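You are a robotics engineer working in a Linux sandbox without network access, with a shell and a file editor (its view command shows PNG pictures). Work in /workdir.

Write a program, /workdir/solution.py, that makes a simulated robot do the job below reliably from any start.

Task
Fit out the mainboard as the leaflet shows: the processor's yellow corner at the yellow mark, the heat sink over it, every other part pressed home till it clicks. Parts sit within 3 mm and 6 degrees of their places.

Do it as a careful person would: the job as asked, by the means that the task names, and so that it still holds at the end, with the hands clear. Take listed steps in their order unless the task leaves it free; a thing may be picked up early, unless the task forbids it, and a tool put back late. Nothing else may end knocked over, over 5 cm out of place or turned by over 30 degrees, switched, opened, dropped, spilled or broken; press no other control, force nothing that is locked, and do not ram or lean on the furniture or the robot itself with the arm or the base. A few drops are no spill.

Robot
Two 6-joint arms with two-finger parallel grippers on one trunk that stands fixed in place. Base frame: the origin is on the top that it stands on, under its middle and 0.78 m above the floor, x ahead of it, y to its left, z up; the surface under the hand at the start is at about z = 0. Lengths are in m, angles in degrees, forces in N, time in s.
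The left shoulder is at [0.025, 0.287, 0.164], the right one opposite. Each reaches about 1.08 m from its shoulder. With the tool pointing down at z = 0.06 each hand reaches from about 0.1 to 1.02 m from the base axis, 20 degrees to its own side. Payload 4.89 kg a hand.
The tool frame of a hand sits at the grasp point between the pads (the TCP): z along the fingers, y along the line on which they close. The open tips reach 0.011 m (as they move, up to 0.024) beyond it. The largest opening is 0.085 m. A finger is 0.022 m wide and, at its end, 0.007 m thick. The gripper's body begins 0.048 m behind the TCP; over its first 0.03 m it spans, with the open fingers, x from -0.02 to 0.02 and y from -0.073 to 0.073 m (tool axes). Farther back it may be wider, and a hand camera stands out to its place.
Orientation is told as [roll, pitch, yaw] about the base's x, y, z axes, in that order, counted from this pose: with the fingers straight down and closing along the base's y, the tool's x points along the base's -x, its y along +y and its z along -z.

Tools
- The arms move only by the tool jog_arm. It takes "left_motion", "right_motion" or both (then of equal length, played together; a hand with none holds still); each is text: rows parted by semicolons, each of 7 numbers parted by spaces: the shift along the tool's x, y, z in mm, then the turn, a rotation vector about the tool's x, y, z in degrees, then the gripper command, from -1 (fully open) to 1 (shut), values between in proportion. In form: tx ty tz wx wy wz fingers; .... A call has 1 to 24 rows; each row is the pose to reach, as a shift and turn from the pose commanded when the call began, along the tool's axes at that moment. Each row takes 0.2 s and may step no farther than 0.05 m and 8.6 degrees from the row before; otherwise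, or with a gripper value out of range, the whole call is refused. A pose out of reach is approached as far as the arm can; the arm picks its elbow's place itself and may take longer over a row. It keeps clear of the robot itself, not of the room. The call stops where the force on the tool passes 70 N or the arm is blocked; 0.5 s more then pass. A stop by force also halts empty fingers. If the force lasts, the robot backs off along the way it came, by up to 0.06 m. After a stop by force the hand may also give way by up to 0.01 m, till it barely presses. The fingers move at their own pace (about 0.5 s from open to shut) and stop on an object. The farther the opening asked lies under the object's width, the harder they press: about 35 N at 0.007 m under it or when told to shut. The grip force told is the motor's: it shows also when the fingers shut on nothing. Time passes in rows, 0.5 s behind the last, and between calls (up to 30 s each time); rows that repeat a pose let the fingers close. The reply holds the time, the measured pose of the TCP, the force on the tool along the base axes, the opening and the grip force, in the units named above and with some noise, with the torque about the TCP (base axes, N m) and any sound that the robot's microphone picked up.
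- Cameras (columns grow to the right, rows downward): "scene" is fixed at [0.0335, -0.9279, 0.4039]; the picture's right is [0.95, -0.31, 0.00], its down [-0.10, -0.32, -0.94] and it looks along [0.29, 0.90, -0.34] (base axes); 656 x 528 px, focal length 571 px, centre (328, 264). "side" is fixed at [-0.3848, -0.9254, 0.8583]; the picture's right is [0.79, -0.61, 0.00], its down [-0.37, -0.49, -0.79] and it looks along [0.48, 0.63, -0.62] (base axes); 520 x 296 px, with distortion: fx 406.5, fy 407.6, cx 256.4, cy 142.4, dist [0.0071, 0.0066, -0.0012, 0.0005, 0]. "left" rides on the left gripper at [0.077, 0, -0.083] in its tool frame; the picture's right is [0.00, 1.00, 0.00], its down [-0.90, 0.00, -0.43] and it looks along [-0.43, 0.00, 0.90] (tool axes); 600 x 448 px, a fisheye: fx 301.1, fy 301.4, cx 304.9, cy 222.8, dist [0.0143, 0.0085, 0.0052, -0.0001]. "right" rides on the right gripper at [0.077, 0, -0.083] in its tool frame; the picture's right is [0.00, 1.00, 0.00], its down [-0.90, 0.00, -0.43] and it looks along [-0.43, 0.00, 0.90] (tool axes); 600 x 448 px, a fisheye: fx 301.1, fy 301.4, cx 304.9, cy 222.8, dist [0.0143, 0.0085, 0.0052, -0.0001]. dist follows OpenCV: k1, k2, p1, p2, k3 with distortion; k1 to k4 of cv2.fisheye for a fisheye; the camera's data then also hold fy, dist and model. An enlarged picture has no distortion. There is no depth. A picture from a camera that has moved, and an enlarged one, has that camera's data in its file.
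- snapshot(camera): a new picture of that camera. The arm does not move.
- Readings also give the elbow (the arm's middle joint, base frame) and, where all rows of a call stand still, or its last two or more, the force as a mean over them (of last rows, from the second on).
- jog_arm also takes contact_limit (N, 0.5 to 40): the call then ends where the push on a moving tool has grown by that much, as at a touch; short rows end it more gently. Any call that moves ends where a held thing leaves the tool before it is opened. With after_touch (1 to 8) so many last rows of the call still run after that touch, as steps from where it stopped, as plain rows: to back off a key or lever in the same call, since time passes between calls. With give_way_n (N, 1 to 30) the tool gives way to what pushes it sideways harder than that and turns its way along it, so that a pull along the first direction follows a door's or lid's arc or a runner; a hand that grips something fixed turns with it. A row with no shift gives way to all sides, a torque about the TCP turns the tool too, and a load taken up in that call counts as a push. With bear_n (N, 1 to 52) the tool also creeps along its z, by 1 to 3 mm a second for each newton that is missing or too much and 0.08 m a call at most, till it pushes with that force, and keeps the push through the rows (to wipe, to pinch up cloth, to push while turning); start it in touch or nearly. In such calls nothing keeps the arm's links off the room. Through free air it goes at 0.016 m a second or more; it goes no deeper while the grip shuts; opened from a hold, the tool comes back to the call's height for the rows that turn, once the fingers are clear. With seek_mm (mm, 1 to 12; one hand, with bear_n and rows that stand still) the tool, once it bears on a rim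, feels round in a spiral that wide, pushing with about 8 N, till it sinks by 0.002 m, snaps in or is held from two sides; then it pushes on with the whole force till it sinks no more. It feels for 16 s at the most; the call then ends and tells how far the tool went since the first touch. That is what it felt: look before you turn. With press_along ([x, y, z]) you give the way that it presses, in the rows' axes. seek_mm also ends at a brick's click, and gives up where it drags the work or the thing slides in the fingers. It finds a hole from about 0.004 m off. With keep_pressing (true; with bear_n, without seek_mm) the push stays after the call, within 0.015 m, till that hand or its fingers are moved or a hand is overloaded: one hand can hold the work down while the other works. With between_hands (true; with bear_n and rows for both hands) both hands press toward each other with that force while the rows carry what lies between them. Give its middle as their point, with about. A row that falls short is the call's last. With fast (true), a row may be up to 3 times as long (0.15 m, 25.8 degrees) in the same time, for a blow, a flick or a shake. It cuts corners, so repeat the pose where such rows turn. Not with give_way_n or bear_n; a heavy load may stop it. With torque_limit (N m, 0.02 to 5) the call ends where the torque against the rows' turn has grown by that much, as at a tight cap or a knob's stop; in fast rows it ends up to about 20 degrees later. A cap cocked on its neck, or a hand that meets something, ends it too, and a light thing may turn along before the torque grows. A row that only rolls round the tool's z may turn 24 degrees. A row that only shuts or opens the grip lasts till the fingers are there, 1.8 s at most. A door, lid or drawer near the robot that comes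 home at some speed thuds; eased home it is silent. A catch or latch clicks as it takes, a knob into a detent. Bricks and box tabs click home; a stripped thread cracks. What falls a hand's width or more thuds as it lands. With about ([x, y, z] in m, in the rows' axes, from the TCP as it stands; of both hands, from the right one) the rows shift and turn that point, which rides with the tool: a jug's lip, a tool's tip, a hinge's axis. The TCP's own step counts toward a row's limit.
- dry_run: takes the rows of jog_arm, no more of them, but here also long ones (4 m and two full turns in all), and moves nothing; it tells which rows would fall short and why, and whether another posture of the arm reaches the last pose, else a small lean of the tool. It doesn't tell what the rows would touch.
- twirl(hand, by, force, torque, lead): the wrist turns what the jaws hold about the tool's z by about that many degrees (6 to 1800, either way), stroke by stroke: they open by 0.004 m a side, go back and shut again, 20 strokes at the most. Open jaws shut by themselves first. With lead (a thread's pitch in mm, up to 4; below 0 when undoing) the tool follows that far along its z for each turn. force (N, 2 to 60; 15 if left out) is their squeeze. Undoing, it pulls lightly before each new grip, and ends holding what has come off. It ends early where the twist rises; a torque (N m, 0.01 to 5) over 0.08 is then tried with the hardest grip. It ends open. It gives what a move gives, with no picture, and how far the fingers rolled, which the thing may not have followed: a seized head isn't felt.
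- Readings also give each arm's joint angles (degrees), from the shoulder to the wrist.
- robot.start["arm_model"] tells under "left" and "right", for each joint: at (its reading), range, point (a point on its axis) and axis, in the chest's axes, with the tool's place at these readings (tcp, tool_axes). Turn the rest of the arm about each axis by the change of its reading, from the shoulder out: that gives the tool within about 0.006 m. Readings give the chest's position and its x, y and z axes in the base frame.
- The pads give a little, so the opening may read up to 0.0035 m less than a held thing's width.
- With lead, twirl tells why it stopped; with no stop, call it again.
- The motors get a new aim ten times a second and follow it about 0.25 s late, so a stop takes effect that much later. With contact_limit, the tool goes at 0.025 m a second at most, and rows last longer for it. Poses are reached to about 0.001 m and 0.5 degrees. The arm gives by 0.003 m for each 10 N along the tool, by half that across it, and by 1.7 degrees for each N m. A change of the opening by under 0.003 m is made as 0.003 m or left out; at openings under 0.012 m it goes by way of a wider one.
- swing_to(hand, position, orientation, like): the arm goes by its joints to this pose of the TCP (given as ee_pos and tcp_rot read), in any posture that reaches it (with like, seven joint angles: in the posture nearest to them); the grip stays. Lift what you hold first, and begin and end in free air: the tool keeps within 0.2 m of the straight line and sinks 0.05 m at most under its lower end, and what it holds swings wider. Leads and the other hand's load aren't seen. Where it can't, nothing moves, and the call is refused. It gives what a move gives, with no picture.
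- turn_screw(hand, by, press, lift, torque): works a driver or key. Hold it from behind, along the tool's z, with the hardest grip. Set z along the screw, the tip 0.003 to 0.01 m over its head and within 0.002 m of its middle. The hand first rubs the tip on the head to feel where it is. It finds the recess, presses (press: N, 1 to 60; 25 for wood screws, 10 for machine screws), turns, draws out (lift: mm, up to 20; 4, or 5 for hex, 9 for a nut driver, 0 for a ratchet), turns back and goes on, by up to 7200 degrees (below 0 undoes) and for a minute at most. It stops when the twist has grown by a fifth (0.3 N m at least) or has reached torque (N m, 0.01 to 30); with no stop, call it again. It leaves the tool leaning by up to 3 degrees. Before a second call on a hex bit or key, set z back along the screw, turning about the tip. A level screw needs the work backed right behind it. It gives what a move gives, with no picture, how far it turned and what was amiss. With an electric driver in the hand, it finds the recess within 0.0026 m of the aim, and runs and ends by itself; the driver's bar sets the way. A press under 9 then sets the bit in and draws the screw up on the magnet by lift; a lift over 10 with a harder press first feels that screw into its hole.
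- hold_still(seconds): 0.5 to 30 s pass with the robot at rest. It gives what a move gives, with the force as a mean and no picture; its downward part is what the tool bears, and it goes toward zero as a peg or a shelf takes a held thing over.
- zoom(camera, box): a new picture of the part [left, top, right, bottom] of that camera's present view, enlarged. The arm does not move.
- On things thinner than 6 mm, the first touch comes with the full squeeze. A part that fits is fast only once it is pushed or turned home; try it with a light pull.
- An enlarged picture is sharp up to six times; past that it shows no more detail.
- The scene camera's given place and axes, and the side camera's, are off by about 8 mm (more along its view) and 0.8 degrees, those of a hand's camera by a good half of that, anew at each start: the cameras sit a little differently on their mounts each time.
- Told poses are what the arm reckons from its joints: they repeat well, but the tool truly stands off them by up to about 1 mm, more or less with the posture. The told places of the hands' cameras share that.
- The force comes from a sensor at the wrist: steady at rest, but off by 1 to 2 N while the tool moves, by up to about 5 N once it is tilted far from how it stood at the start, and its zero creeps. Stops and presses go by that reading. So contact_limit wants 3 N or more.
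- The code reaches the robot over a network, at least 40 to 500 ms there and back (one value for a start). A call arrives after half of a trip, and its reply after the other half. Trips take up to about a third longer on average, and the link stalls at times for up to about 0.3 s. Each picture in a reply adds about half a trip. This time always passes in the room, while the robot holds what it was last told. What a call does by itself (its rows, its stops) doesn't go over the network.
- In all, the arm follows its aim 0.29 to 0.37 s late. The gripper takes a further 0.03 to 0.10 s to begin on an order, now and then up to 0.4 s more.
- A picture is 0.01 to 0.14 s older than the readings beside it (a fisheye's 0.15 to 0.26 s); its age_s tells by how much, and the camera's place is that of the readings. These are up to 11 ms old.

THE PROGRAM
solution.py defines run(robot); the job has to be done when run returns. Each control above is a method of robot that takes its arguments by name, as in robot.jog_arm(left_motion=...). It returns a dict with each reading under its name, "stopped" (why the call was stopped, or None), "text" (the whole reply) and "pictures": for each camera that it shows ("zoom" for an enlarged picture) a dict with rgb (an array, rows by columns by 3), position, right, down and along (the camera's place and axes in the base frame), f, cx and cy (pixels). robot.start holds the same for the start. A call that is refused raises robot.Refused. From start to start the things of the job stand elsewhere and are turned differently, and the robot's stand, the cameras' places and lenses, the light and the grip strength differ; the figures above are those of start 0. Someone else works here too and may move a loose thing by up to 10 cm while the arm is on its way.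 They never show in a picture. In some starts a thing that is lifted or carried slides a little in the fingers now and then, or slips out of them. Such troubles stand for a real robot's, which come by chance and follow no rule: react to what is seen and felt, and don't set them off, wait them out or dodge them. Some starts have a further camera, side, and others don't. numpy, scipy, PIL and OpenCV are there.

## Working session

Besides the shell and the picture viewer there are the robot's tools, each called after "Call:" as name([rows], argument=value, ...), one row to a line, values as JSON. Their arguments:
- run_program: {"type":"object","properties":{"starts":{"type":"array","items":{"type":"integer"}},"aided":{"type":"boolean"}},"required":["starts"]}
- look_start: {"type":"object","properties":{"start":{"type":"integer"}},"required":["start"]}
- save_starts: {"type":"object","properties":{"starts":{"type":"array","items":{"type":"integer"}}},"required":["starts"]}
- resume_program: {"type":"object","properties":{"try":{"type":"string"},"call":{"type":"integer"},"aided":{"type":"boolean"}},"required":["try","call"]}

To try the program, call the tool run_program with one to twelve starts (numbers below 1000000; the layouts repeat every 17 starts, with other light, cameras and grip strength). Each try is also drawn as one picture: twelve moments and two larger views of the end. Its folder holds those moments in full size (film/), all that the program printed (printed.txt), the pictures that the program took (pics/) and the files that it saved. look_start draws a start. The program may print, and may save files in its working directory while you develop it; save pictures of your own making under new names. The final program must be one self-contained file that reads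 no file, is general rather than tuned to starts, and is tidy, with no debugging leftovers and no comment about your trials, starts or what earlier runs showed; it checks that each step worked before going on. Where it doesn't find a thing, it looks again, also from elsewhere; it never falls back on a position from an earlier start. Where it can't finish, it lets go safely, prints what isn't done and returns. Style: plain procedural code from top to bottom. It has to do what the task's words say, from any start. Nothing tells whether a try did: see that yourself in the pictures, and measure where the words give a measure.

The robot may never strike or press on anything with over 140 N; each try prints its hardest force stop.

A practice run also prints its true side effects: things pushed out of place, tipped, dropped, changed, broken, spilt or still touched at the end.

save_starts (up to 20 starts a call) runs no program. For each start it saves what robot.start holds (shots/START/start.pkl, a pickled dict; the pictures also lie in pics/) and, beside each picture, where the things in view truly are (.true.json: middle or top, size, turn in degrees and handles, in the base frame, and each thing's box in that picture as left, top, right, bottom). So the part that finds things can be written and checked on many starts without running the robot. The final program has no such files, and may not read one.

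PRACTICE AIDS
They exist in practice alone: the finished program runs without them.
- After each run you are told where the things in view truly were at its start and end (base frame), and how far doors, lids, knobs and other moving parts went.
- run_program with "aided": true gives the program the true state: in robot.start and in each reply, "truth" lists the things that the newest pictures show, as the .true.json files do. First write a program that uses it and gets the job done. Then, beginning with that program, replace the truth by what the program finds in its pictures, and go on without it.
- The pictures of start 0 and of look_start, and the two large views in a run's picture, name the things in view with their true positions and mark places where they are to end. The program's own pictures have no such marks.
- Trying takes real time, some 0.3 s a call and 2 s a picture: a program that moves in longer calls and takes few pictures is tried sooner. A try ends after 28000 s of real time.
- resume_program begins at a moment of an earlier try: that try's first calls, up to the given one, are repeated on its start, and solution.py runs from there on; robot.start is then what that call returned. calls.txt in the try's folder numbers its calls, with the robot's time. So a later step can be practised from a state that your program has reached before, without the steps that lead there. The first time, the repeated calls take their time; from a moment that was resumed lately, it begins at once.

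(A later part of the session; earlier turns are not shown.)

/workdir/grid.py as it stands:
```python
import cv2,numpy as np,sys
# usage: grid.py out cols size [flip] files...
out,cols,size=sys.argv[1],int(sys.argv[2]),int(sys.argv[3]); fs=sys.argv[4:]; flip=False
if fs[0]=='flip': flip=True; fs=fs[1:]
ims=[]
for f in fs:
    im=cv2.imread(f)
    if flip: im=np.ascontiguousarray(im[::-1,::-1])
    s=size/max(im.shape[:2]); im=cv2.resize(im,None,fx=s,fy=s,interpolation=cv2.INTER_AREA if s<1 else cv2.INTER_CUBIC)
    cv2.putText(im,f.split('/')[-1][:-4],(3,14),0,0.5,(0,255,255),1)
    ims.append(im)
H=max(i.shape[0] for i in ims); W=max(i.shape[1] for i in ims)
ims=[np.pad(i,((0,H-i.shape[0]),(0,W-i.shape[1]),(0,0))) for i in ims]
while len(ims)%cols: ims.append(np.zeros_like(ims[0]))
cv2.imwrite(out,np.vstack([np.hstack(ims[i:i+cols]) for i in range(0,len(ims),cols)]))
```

```bash
cd /workdir && cat lib.py t35.py cl.sh sumlog.py; cat dbg.py
```

```text
import glob,os,sys,json
for f in sorted(glob.glob('/workdir/src/*.py')): exec(compile(open(f).read(),f,'exec'))
exec(open('/workdir/dbg.py').read())
def DEBUG(*a):
    if VERB: print(*a)
VERB=True
def loadv(pat,M=None):
    vs=[]
    for f in sorted(glob.glob(pat)):
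        v=pickle.load(open(f,'rb')); v['file']=f
        if 'jpg' in v: v['rgb']=np.ascontiguousarray(cv2.imdecode(v.pop('jpg'),1)[:,:,::-1])
        v['told']=v['tool']@CAMERA
        if M is not None: v['pose']=v['tool']@M[v['hand']]
        vs.append(v)
    return vs
def sheet(ims,cols,out='/workdir/v/t.png',size=None):
    if size: ims=[cv2.resize(i,None,fx=size/max(i.shape),fy=size/max(i.shape),interpolation=cv2.INTER_AREA) for i in ims]
    H=max(i.shape[0] for i in ims); W=max(i.shape[1] for i in ims)
    ims=[np.pad(i,((0,H-i.shape[0]+2),(0,W-i.shape[1]+2),(0,0))) for i in ims]
    while len(ims)%cols: ims.append(np.zeros_like(ims[0]))
    cv2.imwrite(out,np.vstack([np.hstack(ims[i:i+cols]) for i in range(0,len(ims),cols)]))
def fit_params(gen,par,views,reaches=(2,1.5,1,.7,.5,.4),spacing=0.7,pervw=0.0):
    """gen(**par)-> list of pieces in the base frame"""
    names=list(par); x=np.array([par[k] for k in names],float); x0=x.copy(); I=np.eye(4)
    for reach in reaches:
        sh=make_shape(gen(**dict(zip(names,x))),spacing); seen=[]
        for k,v in enumerate(views):
            ch=visible_edges(sh,I,v)
            if len(ch)>3: seen.append((ch,*match_edges(sh,I,v,ch,reach),np.tile(v['pose'][:3,3],(len(ch),1))))
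        ch,N,cl,E=(np.concatenate(c) for c in zip(*seen))
        def res(x):
            V=np.vstack(gen(**dict(zip(names,x)))); e=sh['ends'][ch]; P=V[e[:,0]]+sh['share'][ch]*(V[e[:,1]]-V[e[:,0]])
            return np.r_[np.sum(N*(P-E),1)*np.sqrt(cl),(x-x0)*0.03]
        x=least_squares(res,x,loss='cauchy',f_scale=0.25*reach,max_nfev=8,bounds=(x0-50,x0+50)).x
    r=res(x)[:len(ch)]
    print({k:round(float(v),2) for k,v in zip(names,x)},'score %.2f'%np.mean(cl*np.exp(-(r/.35)**2)))
    return make_shape(gen(**dict(zip(names,x))),1.0)
def placed(pieces,x,y,z=0,yaw=0,T=None):
    M=shift(x,y,z)@turn(EZ,yaw)@(np.eye(4) if T is None else T); return [apply(M,p) for p in pieces]
def load_survey(s,run="013"):
    M=pickle.load(open(f'runs/{run}_start{s}/mount.pk','rb'))
    vs=loadv(f'runs/{run}_start{s}/sur_*.pkl',M)
    for v in vs: v['covers']=np.vstack([v['arms'],carried(v['tool'],finger_solids(v['opening'],v['opening']))])
    return vs
def mosaic(vs,low,high,z,pitch,how='median'):
    g=level_grid(low,high,z,pitch); out=[]
    for v in vs:
        px=project(v,g); ok=in_picture(v,px); ok&=sample(cmask(v),px/6)<.01
        im=sample(v['rgb'],px).astype('f4'); im[~ok]=np.nan; out.append(im)
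    return np.nan_to_num(np.nanmedian(out,axis=0)).astype('u1')
def cmask(v):
    px=level_grid((0,0),(600,600),0,6)[...,:2].reshape(-1,2); eye=v['pose'][:3,3]; r=rays(v,px); r=r*(eye[2]/np.maximum(-r[:,2:],.2))
    return behind(v['covers'],eye+r,eye).reshape(100,100).astype('f4')
def truth(s):
    out=[]
    for f in glob.glob(f'/workdir/shots/{s%17}/pics/*.true.json'):
        for t in json.load(open(f))['things']:
            if not any(t['name']==u['name'] and np.linalg.norm(np.subtract(t['centre'],u['centre']))<.004 for u in out): out.append(t)
    return out
def whynot(name):
    T=things[name]['pose']; k=things[name]['kind']; turns=np.array(HANDLING[k]['turns'])
    if HANDLING[k]['turns'] is SPINS: turns=turn(EZ,heading(T[2,:3]))@turns
    print(name,middle_of(name).round(0),'up',T[2,:3],'z',T[:3,2],'lowest %.1f'%apply(T,KINDS[k]['shape']['corners'])[:,2].min(),{n:round(float(g),1) for n in things if n!=name and (g:=gap(solids_of(name),solids_of(n),25))<25})
    for h in HANDS:
        ar=all_round(h,[name]); best=[]; known={}
        for g in HANDLING[k]['grasps']:
            if gap(carried(g["pose"], finger_solids(g["width"] + 2, g["width"] + 6)), KINDS[k]['solids'], 1) < 0.9: continue
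            for n,t in enumerate(turns):
                if lean_costs((T@t)[None],g,62,0)[0]<9 and abs((T@t@g['pose'])[2,1])<.5:
                    tool=T@t@g['pose']; key=(n,g['way'])
                    if key not in known: known[key]=min(arm_room(h,p,ar) for p in (tool,tool@shift(z=-45)))
                    best.append((min(known[key]/3,gap(carried(tool,finger_solids(g['width'],g['width']+4)),ar,4)-.5),round(known[key]),g['way'],n))
        best.sort(key=lambda b:-b[0]); print('   ',h,[(round(float(b[0]),1),*b[1:]) for b in best[:3]],'ways ok',sorted({b[2][1] for b in best if b[0]>0}))
def restore(run,pk,state=None):
    """State as at a saved picture."""
    exec(open('/workdir/mock.py').read(),globals())
    d=f'/workdir/runs/{run}'; v=loadv(f'{d}/{pk}*.pkl')[0]
    sts=[pickle.load(open(f,'rb')) for f in sorted(glob.glob(d+'/state*.pk'))]
    st=sts[state if state is not None else -1]
    things.clear(); things.update(v['things']); fitted.clear(); fitted.update(st['fitted']); mount.update(st['mount']); gains.update(st['gains'])
    s=int(run.split('start')[1])%17; m=Mock(pickle.load(open(f'/workdir/shots/{s}/start.pkl','rb')))
    now.update(robot=m,reply=m.start,hand=v['hand']); return v
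exec(open('lib.py').read())
VERB=False
for pk in ('125_close','126_close'):
    restore('038_start102',pk,5); name='beeper'; settle(name); dropped.add(name)
    whynot(name)
    step=JOB[5]; seats=step[2]@np.array(SPINS)
    for n in range(3):
        t=time.time(); m=next_move(name,'board',seats,[None]*n,False)
        print(n,m and (m[0][0],m[0][1]['way'],m[0][1]['cost'],m[1]),'%.0fs'%(time.time()-t))
#!/bin/bash
# compact log
sed -E 's/the commanded pose is now the measured one//; s/ +/ /g; s/\[ /[/g; s/ \]/]/g' "$@" | cut -c1-${W:-170}
import sys,glob,re
run=sys.argv[1]
for d in sorted(glob.glob(f'runs/{run}_start*'),key=lambda d:int(d.split('start')[1])):
    L=open(d+'/log.txt').read().split('\n')[:-1]; done=sum('DONE' in l for l in L)
    print('##',d[5:],'done',done,L[-1][:8],open(d+'/printed.txt').read().strip().split('\n')[-1][:90] if glob.glob(d+'/printed.txt') else '')
    out=[]
    for i,l in enumerate(L):
        m=re.search(r'_hand_\S+ moved \[(.*?)\]',l)
        big=m and max(abs(float(x)) for x in m.group(1).split())>2
        low=re.search(r'_(pre|hand|seat|seated)_.*score 0\.[0-3]',l)
        if re.search(r'TROUBLE|!!|searching|no move|put failed|setting down|sought|blocked|missing \[.+\]|NONE|INDUCED',l) and 'sank and' not in l and not re.search(r'fell short .. .* ..$',l) or big or low or ' tips ' in l and 'coincell' not in ''.join(L[i-8:i]):
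            out.append('    '+re.sub(r'\s+',' ',l.replace('the commanded pose is now the measured one','').replace('note ',''))[:130])
    n=int(sys.argv[2]) if len(sys.argv)>2 else 10
    print('\n'.join(out[:n])+(f'\n    ... {len(out)-n} more' if len(out)>n else ''),end='\n' if out else '')

# ==== DEV ONLY
import pickle,time,re,os
np.set_printoptions(suppress=True,precision=2,linewidth=200)
def overlay(view,items,scale=1,gain=1.3):
    im=(255*(view['rgb'][:,:,::-1]/255.)**(1/gain)).astype('u1'); im=cv2.resize(im,None,fx=scale,fy=scale,interpolation=cv2.INTER_CUBIC)
    for it in items:
        shape,pose=it[:2]; col=it[2] if len(it)>2 else (255,0,255)
        for u in project(view,apply(pose,shape['points'][visible_edges(shape,pose,view)])):
            u=(u+.5)*scale-.5; cv2.circle(im,(int(u[0]*16),int(u[1]*16)),12,col,-1,cv2.LINE_AA,4)
    return im
def save(tag,v):
    d={k:x for k,x in v.items() if k not in('edges','tints','rgb')}; d['jpg']=cv2.imencode('.jpg',v['rgb'][:,:,::-1],[1,97])[1]
    d['things']={n:dict(t) for n,t in things.items()}; d['held']=dict(held); d['gains']=dict(gains)
    pickle.dump(d,open(tag+'.pkl','wb'))
def keep(tag,view,items=()):
    save(tag,view); cv2.imwrite(tag+'.jpg',overlay(view,items))
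def P(T): return to_step(T)
LIMIT=[3400]; COUNT=[0]; PLAIN=('mount','fingers','note'); LASTFIND=[None]; SEEN=set()
def log(*a):
    with open('log.txt','a') as f: print(f"[{now['reply']['clock']:.0f}]",*[round(float(x),2) if isinstance(x,float) else x for x in a],file=f)
def short(n): return n.replace(' heat sink','').replace('memory ','').replace('push ','').replace(' ','')
TRUE={'memory stick':'red memory stick','fan':'processor fan','blue card':'video adapter','yellow card':'network adapter'}
def err(name,T):
    k=NAMES[name]; m=apply(T,KINDS[k]['middle']); tr=now['reply'].get('truth') or []
    if isinstance(tr,dict): tr=tr.get('things',[])
    c=sorted([t for t in tr if t['name']==TRUE.get(k,k)],key=lambda t:np.linalg.norm(np.array(t['centre'])*1000-m))
    return ('TRUE-', (np.array(c[0]['centre'])*1000-m).round(1),'tilt',c[0].get('tilt')) if c else ()
def DEBUG(tag,*a):
    r=now['reply']
    if r['clock']>LIMIT[0]: LIMIT[0]=1e9; log('TIME LIMIT'); raise now['robot'].Refused('time')
    if tag=='save': COUNT[0]+=1; save(f'{COUNT[0]:03d}_{a[0]}',a[1])
    elif tag=='trouble':
        if a[-1]: log('note',*a)
    elif tag in PLAIN:
        log(tag,*a)
        if a and isinstance(a[0],str) and a[0] in('DONE','missing'):
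            pickle.dump(dict(things=things,mount=mount,gains=gains,fitted=fitted,now={k:v for k,v in now.items() if k not in('robot','reply')},clock=r['clock'],cpu=time.process_time()),open(f'state{len(fitted):02d}.pk','wb'))
    elif tag=='find':
        LASTFIND[0]=sorted([round(float(t[0]),2) for t in a[1]],reverse=True)[:3]
        if LASTFIND[0][0]<.55: log('find',a[0],LASTFIND[0])
    elif tag=='close':
        name,views=a; COUNT[0]+=1; f=f"{COUNT[0]:03d}_close_{short(name)}"; T=things[name]['pose']
        log(f,len(views),LASTFIND[0],'at',middle_of(name).round(1),'up',T[:3,2],'x',T[:3,0],*err(name,T))
        for k,v in enumerate(views[:6]): v['name']=name; keep(f+'abcdef'[k],v,[(KINDS[NAMES[name]]['shape'],T)])
    elif tag=='change':
        v,before,ch=a; COUNT[0]+=1; save(f'{COUNT[0]:03d}_change',v); cv2.imwrite(f'{COUNT[0]:03d}_changeb.jpg',np.hstack([v['rgb'][:,:,::-1]//(2-ch[:,:,None]),before[:,:,::-1]]))
    elif tag=='plan':
        name,plan,fx,places=a
        log('== PLAN',name,*((plan[0],plan[1]['way'],'cost %.2f'%plan[1]['cost'],'to',fx,P(places[plan[3]]).round(0)) if plan else ('NONE',)),'cpu %.0f'%time.process_time())
    elif len(a)==4:
        name,view,pose,score=a; COUNT[0]+=1; f=f"{COUNT[0]:03d}_{tag}_{short(name)}"
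        log(f,'moved',P(shift(*-middle_of(name))@pose@inverse(things[name]['pose'])@shift(*middle_of(name))).round(1),'score %.2f'%score,*err(name,pose),*(('before',*err(name,things[name]['pose'])) if tag=='hand' and err(name,pose) else ()))
        for k,v in enumerate(view if isinstance(view,list) else [view]):
            v['name']=name; v['fitted']=pose; keep(f+'abc'[k],v,[(KINDS[things[name]['kind']]['shape'],pose)])
    else:
        hand=a[0]; heard=[l for l in r['text'].split('\n') if l.startswith('heard')]; st=r.get('stopped') or ''
        st='touch' if 'changed by as much' in st else st[:160]
        log(tag,tool_of(hand)[:3,3].round(1),'F',np.array(r[hand+'_wrist_force']),'w %.1f'%opening_of(hand),*heard,st,P(inverse(a[1])@tool_of(hand)@held[hand][1]).round(1) if len(a)>1 and held[hand] else "")
        if tag in('sought','lost'): log('   TEXT:',' | '.join(l for l in r['text'].split('\n') if not re.match(r'(left_|right_|chest|clock)',l))[:400])
_ra=robot_agrees
def robot_agrees(hand,poses):
    ok=_ra(hand,poses)
    if not ok:
        key=(hand,tuple(poses[-1][:3,3].round(0)),round(now['reply']['clock']))
        if key not in SEEN:
            SEEN.add(key); some=[poses[n] for n in np.unique(np.linspace(0,len(poses)-1,24).round().astype(int))]
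            log('disagrees',hand,aim_of(hand)[:3,3].round(0),'->',poses[-1][:3,3].round(0),len(poses),now['robot'].dry_run(**rows_text(hand,some))['text'][22:200])
    return ok
_jog=jog
def jog(hand,poses,opening=None,**o):
    st=_jog(hand,poses,opening,**o); t=now['reply']['text']
    if 'bear_n' in o and o['bear_n']>30 and 'snap' in t: log('CLICK',o['bear_n'])
    if st and ('contact_limit' not in o and 'bear_n' not in o or 'changed by' not in st and 'bear_n' not in o) or ('heard' in t and 'snap' not in t): log('!! jog',hand,st,[l for l in t.split('\n') if l.startswith('heard')],tool_of(hand)[:3,3].round(0),[l[:200] for l in t.split('\n') if 'short' in l])
    return st
```

```bash
cd /workdir && grep -n "DONE" runs/039_start117/log.txt | head -20; awk '/DONE beeper/{f=1} f' runs/039_start117/log.txt | W=190 ./cl.sh | head -90
```

```text
23:[205] note DONE processor
85:[402] note DONE regulator heat sink
106:[458] note DONE regulator heat sink
125:[515] note DONE chipset heat sink
147:[578] note DONE coin cell
194:[797] note DONE beeper
234:[916] note DONE memory stick
260:[986] note DONE memory stick
[797] note DONE beeper
[811] 118_close_stick1 2 [1.59, 1.59, 1.59] at [275.3 271.9 26.1] up [-0. -0. 1.] x [0.99 0.15 0.] TRUE- [-0.3 0.1 -0.1] tilt 0
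[811] == PLAN memory stick 1 left (1, 15, 0) cost 0.91 to board [-5. -66. 14. 0. 0. 0.] cpu 148
[814] 119_pre_stick1 moved [0. -0.1 0. 0. 0.1 0.] score 0.80 TRUE- [-0.3 0.3 -0.1] tilt 0
[818] down [280.7 272.9 53.7] F [-0.1 1.4 -1.] w 15.1 
[819] shut [280.8 272.9 53.8] F [0.2 1. -1.] w 5.2 
[821] lifted [280.6 273. 78.5] F [-0.4 1.2 -1.5] w 5.2 
[821] note load 0.4
[825] !! jog left stopped in row 8 (left hand): the held thing left the tool; [] [330. 127. 140.] []
[825] lost [330.2 127.4 140.] F [0.1 0.9 -1.1] w 0.0 stopped in row 8 (left hand): the held thing left the tool; 
[825] TEXT: left joints allow a turn about the tool's z of: [200.0, -140.0] | stopped in row 8 (left hand): the held thing left the tool; 
[825] note put failed stopped in row 8 (left hand): the held thing left the tool; 
[825] note TROUBLE memory stick 1 stopped in row 8 (left hand): the held thing left the tool; 
[825] note searching memory stick 1 0
[834] 125_close_stick1 4 [0.71, 0.7, 0.7] at [300.6 199.3 33.2] up [-0.01 0.07 -1.] x [0.99 0.13 0.] TRUE- [-0.6 -0.3 -7.2] tilt 4
[856] 126_close_stick1 2 [0.86, 0.85, 0.81] at [300.8 197.4 29.5] up [-0.01 0.02 -1.] x [0.99 0.13 -0.] TRUE- [-0.8 1.6 -3.5] tilt 4
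[856] note no move; put off memory stick 1
[866] 127_close_stick2 2 [1.54, 1.54, 1.54] at [287.1 190.2 26.1] up [-0. -0. 1.] x [0.99 0.14 0.] TRUE- [-0.1 0.8 -0.1] tilt 3
[871] 128_close_stick1 2 [0.75, 0.7, 0.69] at [300.3 198.8 33.] up [-0.03 0.06 -1.] x [0.99 0.13 -0.02] TRUE- [-0.3 0.2 -7.] tilt 4
[871] == PLAN memory stick 1 NONE cpu 177
[871] note no move; put off memory stick 2
[884] 129_close_stick3 2 [1.28, 1.28, 1.28] at [283.1 217.9 26.1] up [-0. -0. 1.] x [0.99 0.14 0.] TRUE- [-0.1 0.1 -0.1] tilt 0
[884] == PLAN memory stick 3 left (1, 0, 1) cost 1.08 to board [-5. -66. 14. 0. 0. 0.] cpu 179
[886] 130_pre_stick3 moved [-0.1 0.2 -0.1 -0.1 -0.2 0.4] score 0.79 TRUE- [0. -0.1 0.] tilt 0
[890] down [282.5 218.5 58.4] F [-0.5 0.5 -0.5] w 9.9 
[891] shut [282.4 218.6 58.4] F [-1.1 0.3 0.1] w 5.2 
[893] lifted [282.7 218.2 83.2] F [-0.6 -0.2 -1.2] w 5.2 
[893] note load 0.6
[898] 132_seat_board moved [-0.4 -0.2 -0.1 0. -0. -0.] score 0.63
[898] note slid [0.1 -0. -0.1 -0. 0. -0.2] 0.72 299
[898] 133_hand_stick3 moved [0.2 0.1 0.1 -0. -0.2 0.1] score 0.62 TRUE- [-0.7 -0.4 -0.5] tilt 0 before TRUE- [-0.6 -0.3 -0.4] tilt 0
[902] touch [389.9 -66.4 69.6] F [-0.4 0.1 -0.7] w 5.2 touch [0.5 -0.2 5.2 0.1 0.1 0.]
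[904] press [389.7 -66.3 68.4] F [-0.5 0.2 7.2] w 5.2 
[904] light [389.7 -66.3 68.4] F [-0.5 0.2 7.2] w 5.2 [0.4 -0.2 4. -0. -0. 0.]
[906] CLICK 33
[906] press [389.5 -66.3 64.1] F [-5.4 1.7 32.3] w 5.2 heard: snap 
[908] open [389.5 -66.3 64.1] F [-1.1 0.1 -0.7] w 14.8 
[910] note mending left [-0.95 -1.89 14.09 0. 0. 0.]
[916] 134_seated_stick3 moved [-0.2 0.1 -0.5 0.9 0.3 -0.1] score 0.59 TRUE- [0.2 0.2 0.7] tilt 0
[916] note offset [-0.07 -0.03 -0.77 0.66 0.16 -0.02]
[916] note DONE memory stick
[922] 135_close_stick1 2 [0.95, 0.95, 0.94] at [300.7 198.3 32.8] up [-0.01 0.07 -1.] x [0.99 0.13 -0.] TRUE- [-0.7 0.7 -6.8] tilt 4
[922] note no move; put off memory stick 1
[934] 136_close_stick2 2 [1.29, 1.29, 1.29] at [287.2 191. 26.1] up [-0. -0. 1.] x [0.99 0.15 0.] TRUE- [-0.2 0. -0.1] tilt 3
[941] 137_close_stick1 2 [0.9, 0.89, 0.89] at [298.9 198.7 36.3] up [-0.02 0.07 -1.] x [0.99 0.13 -0.01] TRUE- [1.1 0.3 -10.3] tilt 4
[941] == PLAN memory stick 1 NONE cpu 192
[941] note no move; put off memory stick 2
[952] 138_close_stick4 2 [1.47, 1.47, 1.47] at [279.1 244.7 26.1] up [-0. 0. 1.] x [0.99 0.15 0.] TRUE- [-0.1 0.3 -0.1] tilt 0
[952] == PLAN memory stick 4 left (1, 0, 0) cost 0.89 to board [-5. -88. 14. 0. 0. 0.] cpu 195
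[956] 139_pre_stick4 moved [0.3 0.3 0. -0.1 0.1 -0.1] score 0.71 TRUE- [-0.4 0. -0.1] tilt 0
[960] down [279.3 244.9 54.2] F [-0.5 0.7 -0.6] w 19.2 
[962] shut [279.2 244.9 54.1] F [0. 0.5 -0.4] w 5.2 
[964] lifted [279.2 244.9 79.2] F [-0.8 0.8 -0.7] w 5.2 
[964] note load 0.9
[969] 141_seat_board moved [-0. -0.2 -0.1 -0. 0. 0.] score 0.61
[969] note slid [0. 0. -0.1 0. -0.1 -0.1] 0.69 261
[969] 142_hand_stick4 moved [-0.1 0. 0.1 -0. 0.3 0.1] score 0.50 TRUE- [-1. 0.2 -0.7] tilt 0 before TRUE- [-1.2 0.3 -0.6] tilt 0
[973] touch [390.1 -88.2 67.8] F [0.5 0.2 -1.2] w 5.2 touch [0.3 0.1 8. 0.1 0.3 0.1]
[975] press [390.1 -88.2 64.4] F [-1.6 1.3 7.6] w 5.2 
[975] light [390.1 -88.2 64.4] F [-1.6 1.3 7.6] w 5.2 [0.3 -0.1 4.6 -0.1 0.3 0.1]
[976] CLICK 33
[976] press [389.9 -88.2 59.7] F [-2.4 4.8 33.] w 5.2 heard: snap 
[978] open [389.9 -88.2 59.7] F [-0.7 1.2 -1.1] w 9.9 
[980] note mending left [1.68 1.4 14.58 -0.4 0.1 0.]
[986] 143_seated_stick4 moved [0.1 -0.2 0.3 -0.2 0.2 -0.1] score 0.73 TRUE- [-0.2 0.5 -0.1] tilt 0
[986] note offset [0.37 -0.39 0.18 -0.45 0.07 -0.02]
[986] note DONE memory stick
[995] 144_close_stick1 2 [1.09, 1.02, 0.95] at [300.8 199.4 25.7] up [0.01 -0.07 1.] x [0.99 0.13 -0.] TRUE- [-0.8 -0.4 0.3] tilt 4
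[995] note no move; put off memory stick 1
[1005] 145_close_stick2 2 [1.23, 1.23, 1.23] at [287.2 190.8 26.1] up [-0. -0. 1.] x [0.99 0.16 0.] TRUE- [-0.2 0.2 -0.1] tilt 3
[1005] note no move; put off memory stick 2
[1015] 146_close_stick1 2 [0.97, 0.97, 0.95] at [300.8 199.3 26.2] up [0.01 -0.06 1.] x [0.99 0.13 0.] TRUE- [-0.8 -0.3 -0.2] tilt 4
[1015] note no move memory stick 1
[1026] 147_close_stick2 2 [1.23, 1.23, 1.22] at [287.1 190.8 26.1] up [-0. -0. 1.] x [0.99 0.15 0.] TRUE- [-0.1 0.2 -0.1] tilt 3
[1026] == PLAN memory stick 2 NONE cpu 213
[1034] 148_close_stick1 2 [1.04, 1.03, 1.03] at [300.5 199.4 25.4] up [0.02 -0.06 1.] x [0.99 0.13 -0.01] TRUE- [-0.5 -0.4 0.6] tilt 4
[1034] note no move memory stick 1
[1045] 149_close_stick2 2 [1.27, 1.27, 1.27] at [287. 190.7 26.1] up [-0. -0. 1.] x [0.99 0.15 0.] TRUE- [0. 0.3 -0.1] tilt 3
[1045] == PLAN memory stick 2 NONE cpu 221
[1052] 150_close_stick2 2 [1.37, 1.37, 1.37] at [287.3 190.7 26.1] up [-0. -0. 1.] x [0.99 0.15 0.] TRUE- [-0.3 0.3 -0.1] tilt 3
[1052] note no move memory stick 2
[1060] 151_close_stick1 2 [1.01, 1.0, 1.0] at [300.5 198.9 24.4] up [0.02 -0.07 1.] x [0.99 0.13 -0.01] TRUE- [-0.5 0.1 1.6] tilt 4
[1060] == PLAN memory stick 1 NONE cpu 230
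[1071] 152_close_stick2 2 [1.12, 1.12, 1.12] at [287.3 191.1 26.1] up [-0. -0. 1.] x [0.99 0.14 0.] TRUE- [-0.3 -0.1 -0.1] tilt 3
[1071] note no move memory stick 2
[1080] 153_close_stick1 2 [1.08, 1.06, 1.04] at [300.8 199.5 26.2] up [0.01 -0.06 1.] x [0.99 0.13 -0.] TRUE- [-0.8 -0.5 -0.2] tilt 4
[1080] == PLAN memory stick 1 NONE cpu 239
[1090] 154_close_stick1 2 [1.03, 1.02, 1.02] at [300.8 199.5 26.2] up [0. -0.06 1.] x [0.99 0.13 0.01] TRUE- [-0.8 -0.5 -0.2] tilt 4
[1090] note no move memory stick 1
[1102] 155_close_stick2 2 [1.45, 1.45, 1.45] at [287.8 190. 26.1] up [-0. -0. 1.] x [0.99 0.15 0.] TRUE- [-0.8 1. -0.1] tilt 3
```

```bash
cd /workdir && python3 sumlog.py 039 12
```

```text
## 039_start110 done 18 [1703] n All parts are fitted.
    [233] !! jog left stopped in row 4 (left hand): the held thing left the tool; [] [ 230. -223. 64.] []
    [233] TROUBLE processor slipped out
    [233] searching processor 0
    [840] 093_hand_stick1 moved [-0.1 -0. -5.6 0. -0.2 0. ] score 0.58 TRUE- [-0.4 0.4 0.3] tilt 0 before TRUE- [-0.5 0.4 -5.3] tilt 0
    [1528] 177_seat_board moved [-0.5 -0.1 0.1 -0. 0. -0.1] score 0.27
    [1570] tips [209.2 71.4 89.7] F [ 0.6 -0.3 -0.4] w 24.9 
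    [1689] tips [249.8 46.6 94.8] F [ 0.5 -0.5 0. ] w 25.3 
## 039_start111 done 18 [1844] n All parts are fitted.
    [391] TROUBLE chipset heat sink missed
    [589] 071_seat_tray moved [-0.3 -0.3 0. -0. 0. 0. ] score 0.38
    [928] 115_hand_pin1 moved [-0. -0.1 0. -0.5 0. -0. ] score 0.37 TRUE- [ 0.1 2.3 -0.4] tilt 1 before TRUE- [ 0. 2.2 -0.4] tilt 1
    [1190] TROUBLE push pin 4 no way there
    [1218] TROUBLE push pin 4 no way there
    [1245] TROUBLE push pin 4 no way there
    [1275] TROUBLE push pin 4 no way there
    [1307] TROUBLE push pin 4 no way there
    [1548] 173_seat_holder moved [ 0.4 0.2 -0. -0. 0. 0. ] score 0.39
    [1601] setting down None [ 493.71 -274.62 11.72]
    [1612] setting down None [664.15 390.35 12.2 ]
    [1667] 181_seat_board moved [-0.5 -0.5 0.2 -0. 0. -0.1] score 0.35
    ... 2 more
## 039_start112 done 8 [1169] n Not done: memory stick, memory stick, round heat sink, push pin, push pin, push pin, push 
    [468] TROUBLE coin cell not where it was
    [492] 060_seat_board moved [-0.3 -0.1 0.1 -0. -0. 0. ] score 0.37
    [544] 067_seat_tray moved [-0.3 -0.1 0.1 0. 0. 0. ] score 0.33
    [651] 084_seat_rack moved [ 0.4 -0.1 -0. -0. -0. 0. ] score 0.38
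    [695] !! jog left stopped in row 9 (left hand): the held thing left the tool; [] [390. 65. 82.] []
    [695] put failed stopped in row 9 (left hand): the held thing left the tool; 
    [695] TROUBLE memory stick 3 stopped in row 9 (left hand): the held thing left the tool; 
    [695] searching memory stick 3 0
    [724] no move memory stick 3
    [742] == PLAN memory stick 4 NONE cpu 130
    [767] put failed something in the way
    [798] put failed something in the way
    ... 28 more
## 039_start113 done 18 [1291] n All parts are fitted.
    [685] 092_seat_rack moved [ 0. -0.5 0. 0. -0. 0. ] score 0.39
    [1200] tips [260.1 71.2 89.4] F [0.2 1.1 0.4] w 25.2 
    [1278] tips [299.7 45.8 94.3] F [ 0.6 1.5 -0.6] w 25.2 
## 039_start114 done 18 [1596] n All parts are fitted.
    [914] no move; put off push pin 1
    [1007] no move; put off push pin 1
    [1094] no move; put off push pin 1
    [1187] no move push pin 1
    [1233] no move push pin 1
    [1434] 169_seat_board moved [-0.5 0. 0. -0. 0. -0. ] score 0.24
    [1478] tips [210. 71. 90.6] F [1.2 0.8 0.2] w 25.2 
    [1524] 176_seat_holder moved [-0.2 -0. -0.1 0. -0. 0. ] score 0.37
    [1583] tips [250. 46.6 94.2] F [-0.3 -0.4 0. ] w 24.8 
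## 039_start115 done 18 [1608] n All parts are fitted.
    [371] 042_hand_regulator2 moved [-0.1 -0.1 0. 0.1 -0.1 0.1] score 0.38 TRUE- [-0.5 2.3 1.2] tilt 27 before TRUE- [-0.6 2.2 1.2] ti
    [1429] 169_seat_board moved [-0.6 -0.6 0.2 -0. 0. -0.1] score 0.36
    [1477] tips [260.5 22.1 90.2] F [ 0. -0.6 1.6] w 24.8 
    [1566] 177_hand_bluecard moved [-1.5 1.1 -2.4 1. 0.7 -0.3] score 0.55
    [1595] tips [300.1 -2.7 93.9] F [0.4 0.1 1.2] w 25.2 
## 039_start116 done 18 [1472] n All parts are fitted.
    [464] searching beeper 0
    [467] searching beeper 1
    [476] searching beeper 2
    [542] searching beeper 3
    [1073] searching push pin 3 0
    [1325] 198_seat_board moved [-0.3 0.1 0. -0. 0. -0. ] score 0.34
    [1374] tips [259.8 72.1 89.5] F [-0.6 -0.8 1.3] w 24.8 
    [1460] tips [299.9 47. 96.1] F [-0.7 -0.3 1.2] w 25.2 
## 039_start117 done 8 [1182] = Not done: memory stick, memory stick, round heat sink, push pin, push pin, push pin, push 
    [261] !! jog right stopped in row 9 (right hand): the held thing left the tool; ['heard: thud'] [ 399. -212. 140.] []
    [261] put failed stopped in row 9 (right hand): the held thing left the tool; 
    [261] TROUBLE regulator heat sink 2 stopped in row 9 (right hand): the held thing left the tool; 
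    [261] searching regulator heat sink 2 0
    [583] searching beeper 0
    [587] searching beeper 1
    [597] searching beeper 2
    [659] searching beeper 3
    [825] !! jog left stopped in row 8 (left hand): the held thing left the tool; [] [330. 127. 140.] []
    [825] put failed stopped in row 8 (left hand): the held thing left the tool; 
    [825] TROUBLE memory stick 1 stopped in row 8 (left hand): the held thing left the tool; 
    [825] searching memory stick 1 0
    ... 26 more
## 039_start118 done 18 [1909] n All parts are fitted.
    [265] 030_pre_regulator1 moved [ 0. -0. 0. 0. 0. -0.] score 0.09 TRUE- [ 83.4 -28.6 -5.2] tilt 90
    [265] TROUBLE regulator heat sink 1 not where it was
    [288] searching regulator heat sink 1 0
    [696] no move beeper
    [1403] 158_hand_pin3 moved [ 0.1 0.1 -0. -0.1 0.1 0. ] score 0.34 TRUE- [ 0.7 0.9 -0.5] tilt 0 before TRUE- [ 0.7 1. -0.6] tilt 0
    [1719] 189_seat_board moved [-0.7 -0.1 0.1 -0. 0. -0.1] score 0.32
    [1766] tips [260.7 71.8 91.3] F [ 0.3 -0.7 0.9] w 24.8 
    [1812] 197_hand_bluecard moved [ 0. -0.1 -0.5 0.2 0.3 -0.1] score 0.33
    [1895] tips [300.5 46.6 93.6] F [ 0.8 -0.7 0.4] w 25.2 
## 039_start119 done 18 [1464] n All parts are fitted.
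    [546] 069_seat_tray moved [-0. -0. -0.1 0. -0. 0. ] score 0.31
    [1328] 173_seat_board moved [-0. 0.3 -0. -0. 0. 0. ] score 0.38
    [1367] tips [260.2 72.2 90.8] F [-0.2 -1.6 0.4] w 24.8 
    [1452] tips [299.5 46.2 94.4] F [-0.7 -1. 0.2] w 24.8 
```

```bash
cd /workdir && ls runs/039_start117 | grep -E "14[45]_" ; ls runs/039_start112 | grep -E "09[56]_|116_"; python3 grid.py v/t.png 4 450 runs/039_start117/144_close_stick1a.jpg runs/039_start117/144_close_stick1b.jpg runs/039_start117/145_close_stick2a.jpg runs/039_start117/145_close_stick2b.jpg runs/039_start112/096_close_stick3a.jpg runs/039_start112/096_close_stick3b.jpg runs/039_start112/116_close_stick3a.jpg runs/039_start112/116_close_stick3b.jpg
```

```text
144_close_stick1a.jpg
144_close_stick1a.pkl
144_close_stick1b.jpg
144_close_stick1b.pkl
145_close_stick2a.jpg
145_close_stick2a.pkl
145_close_stick2b.jpg
145_close_stick2b.pkl
095_close_stick3a.jpg
095_close_stick3a.pkl
095_close_stick3b.jpg
095_close_stick3b.pkl
095_close_stick3c.jpg
095_close_stick3c.pkl
095_close_stick3d.jpg
095_close_stick3d.pkl
096_close_stick3a.jpg
096_close_stick3a.pkl
096_close_stick3b.jpg
096_close_stick3b.pkl
116_close_stick3a.jpg
116_close_stick3a.pkl
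116_close_stick3b.jpg
116_close_stick3b.pkl
```

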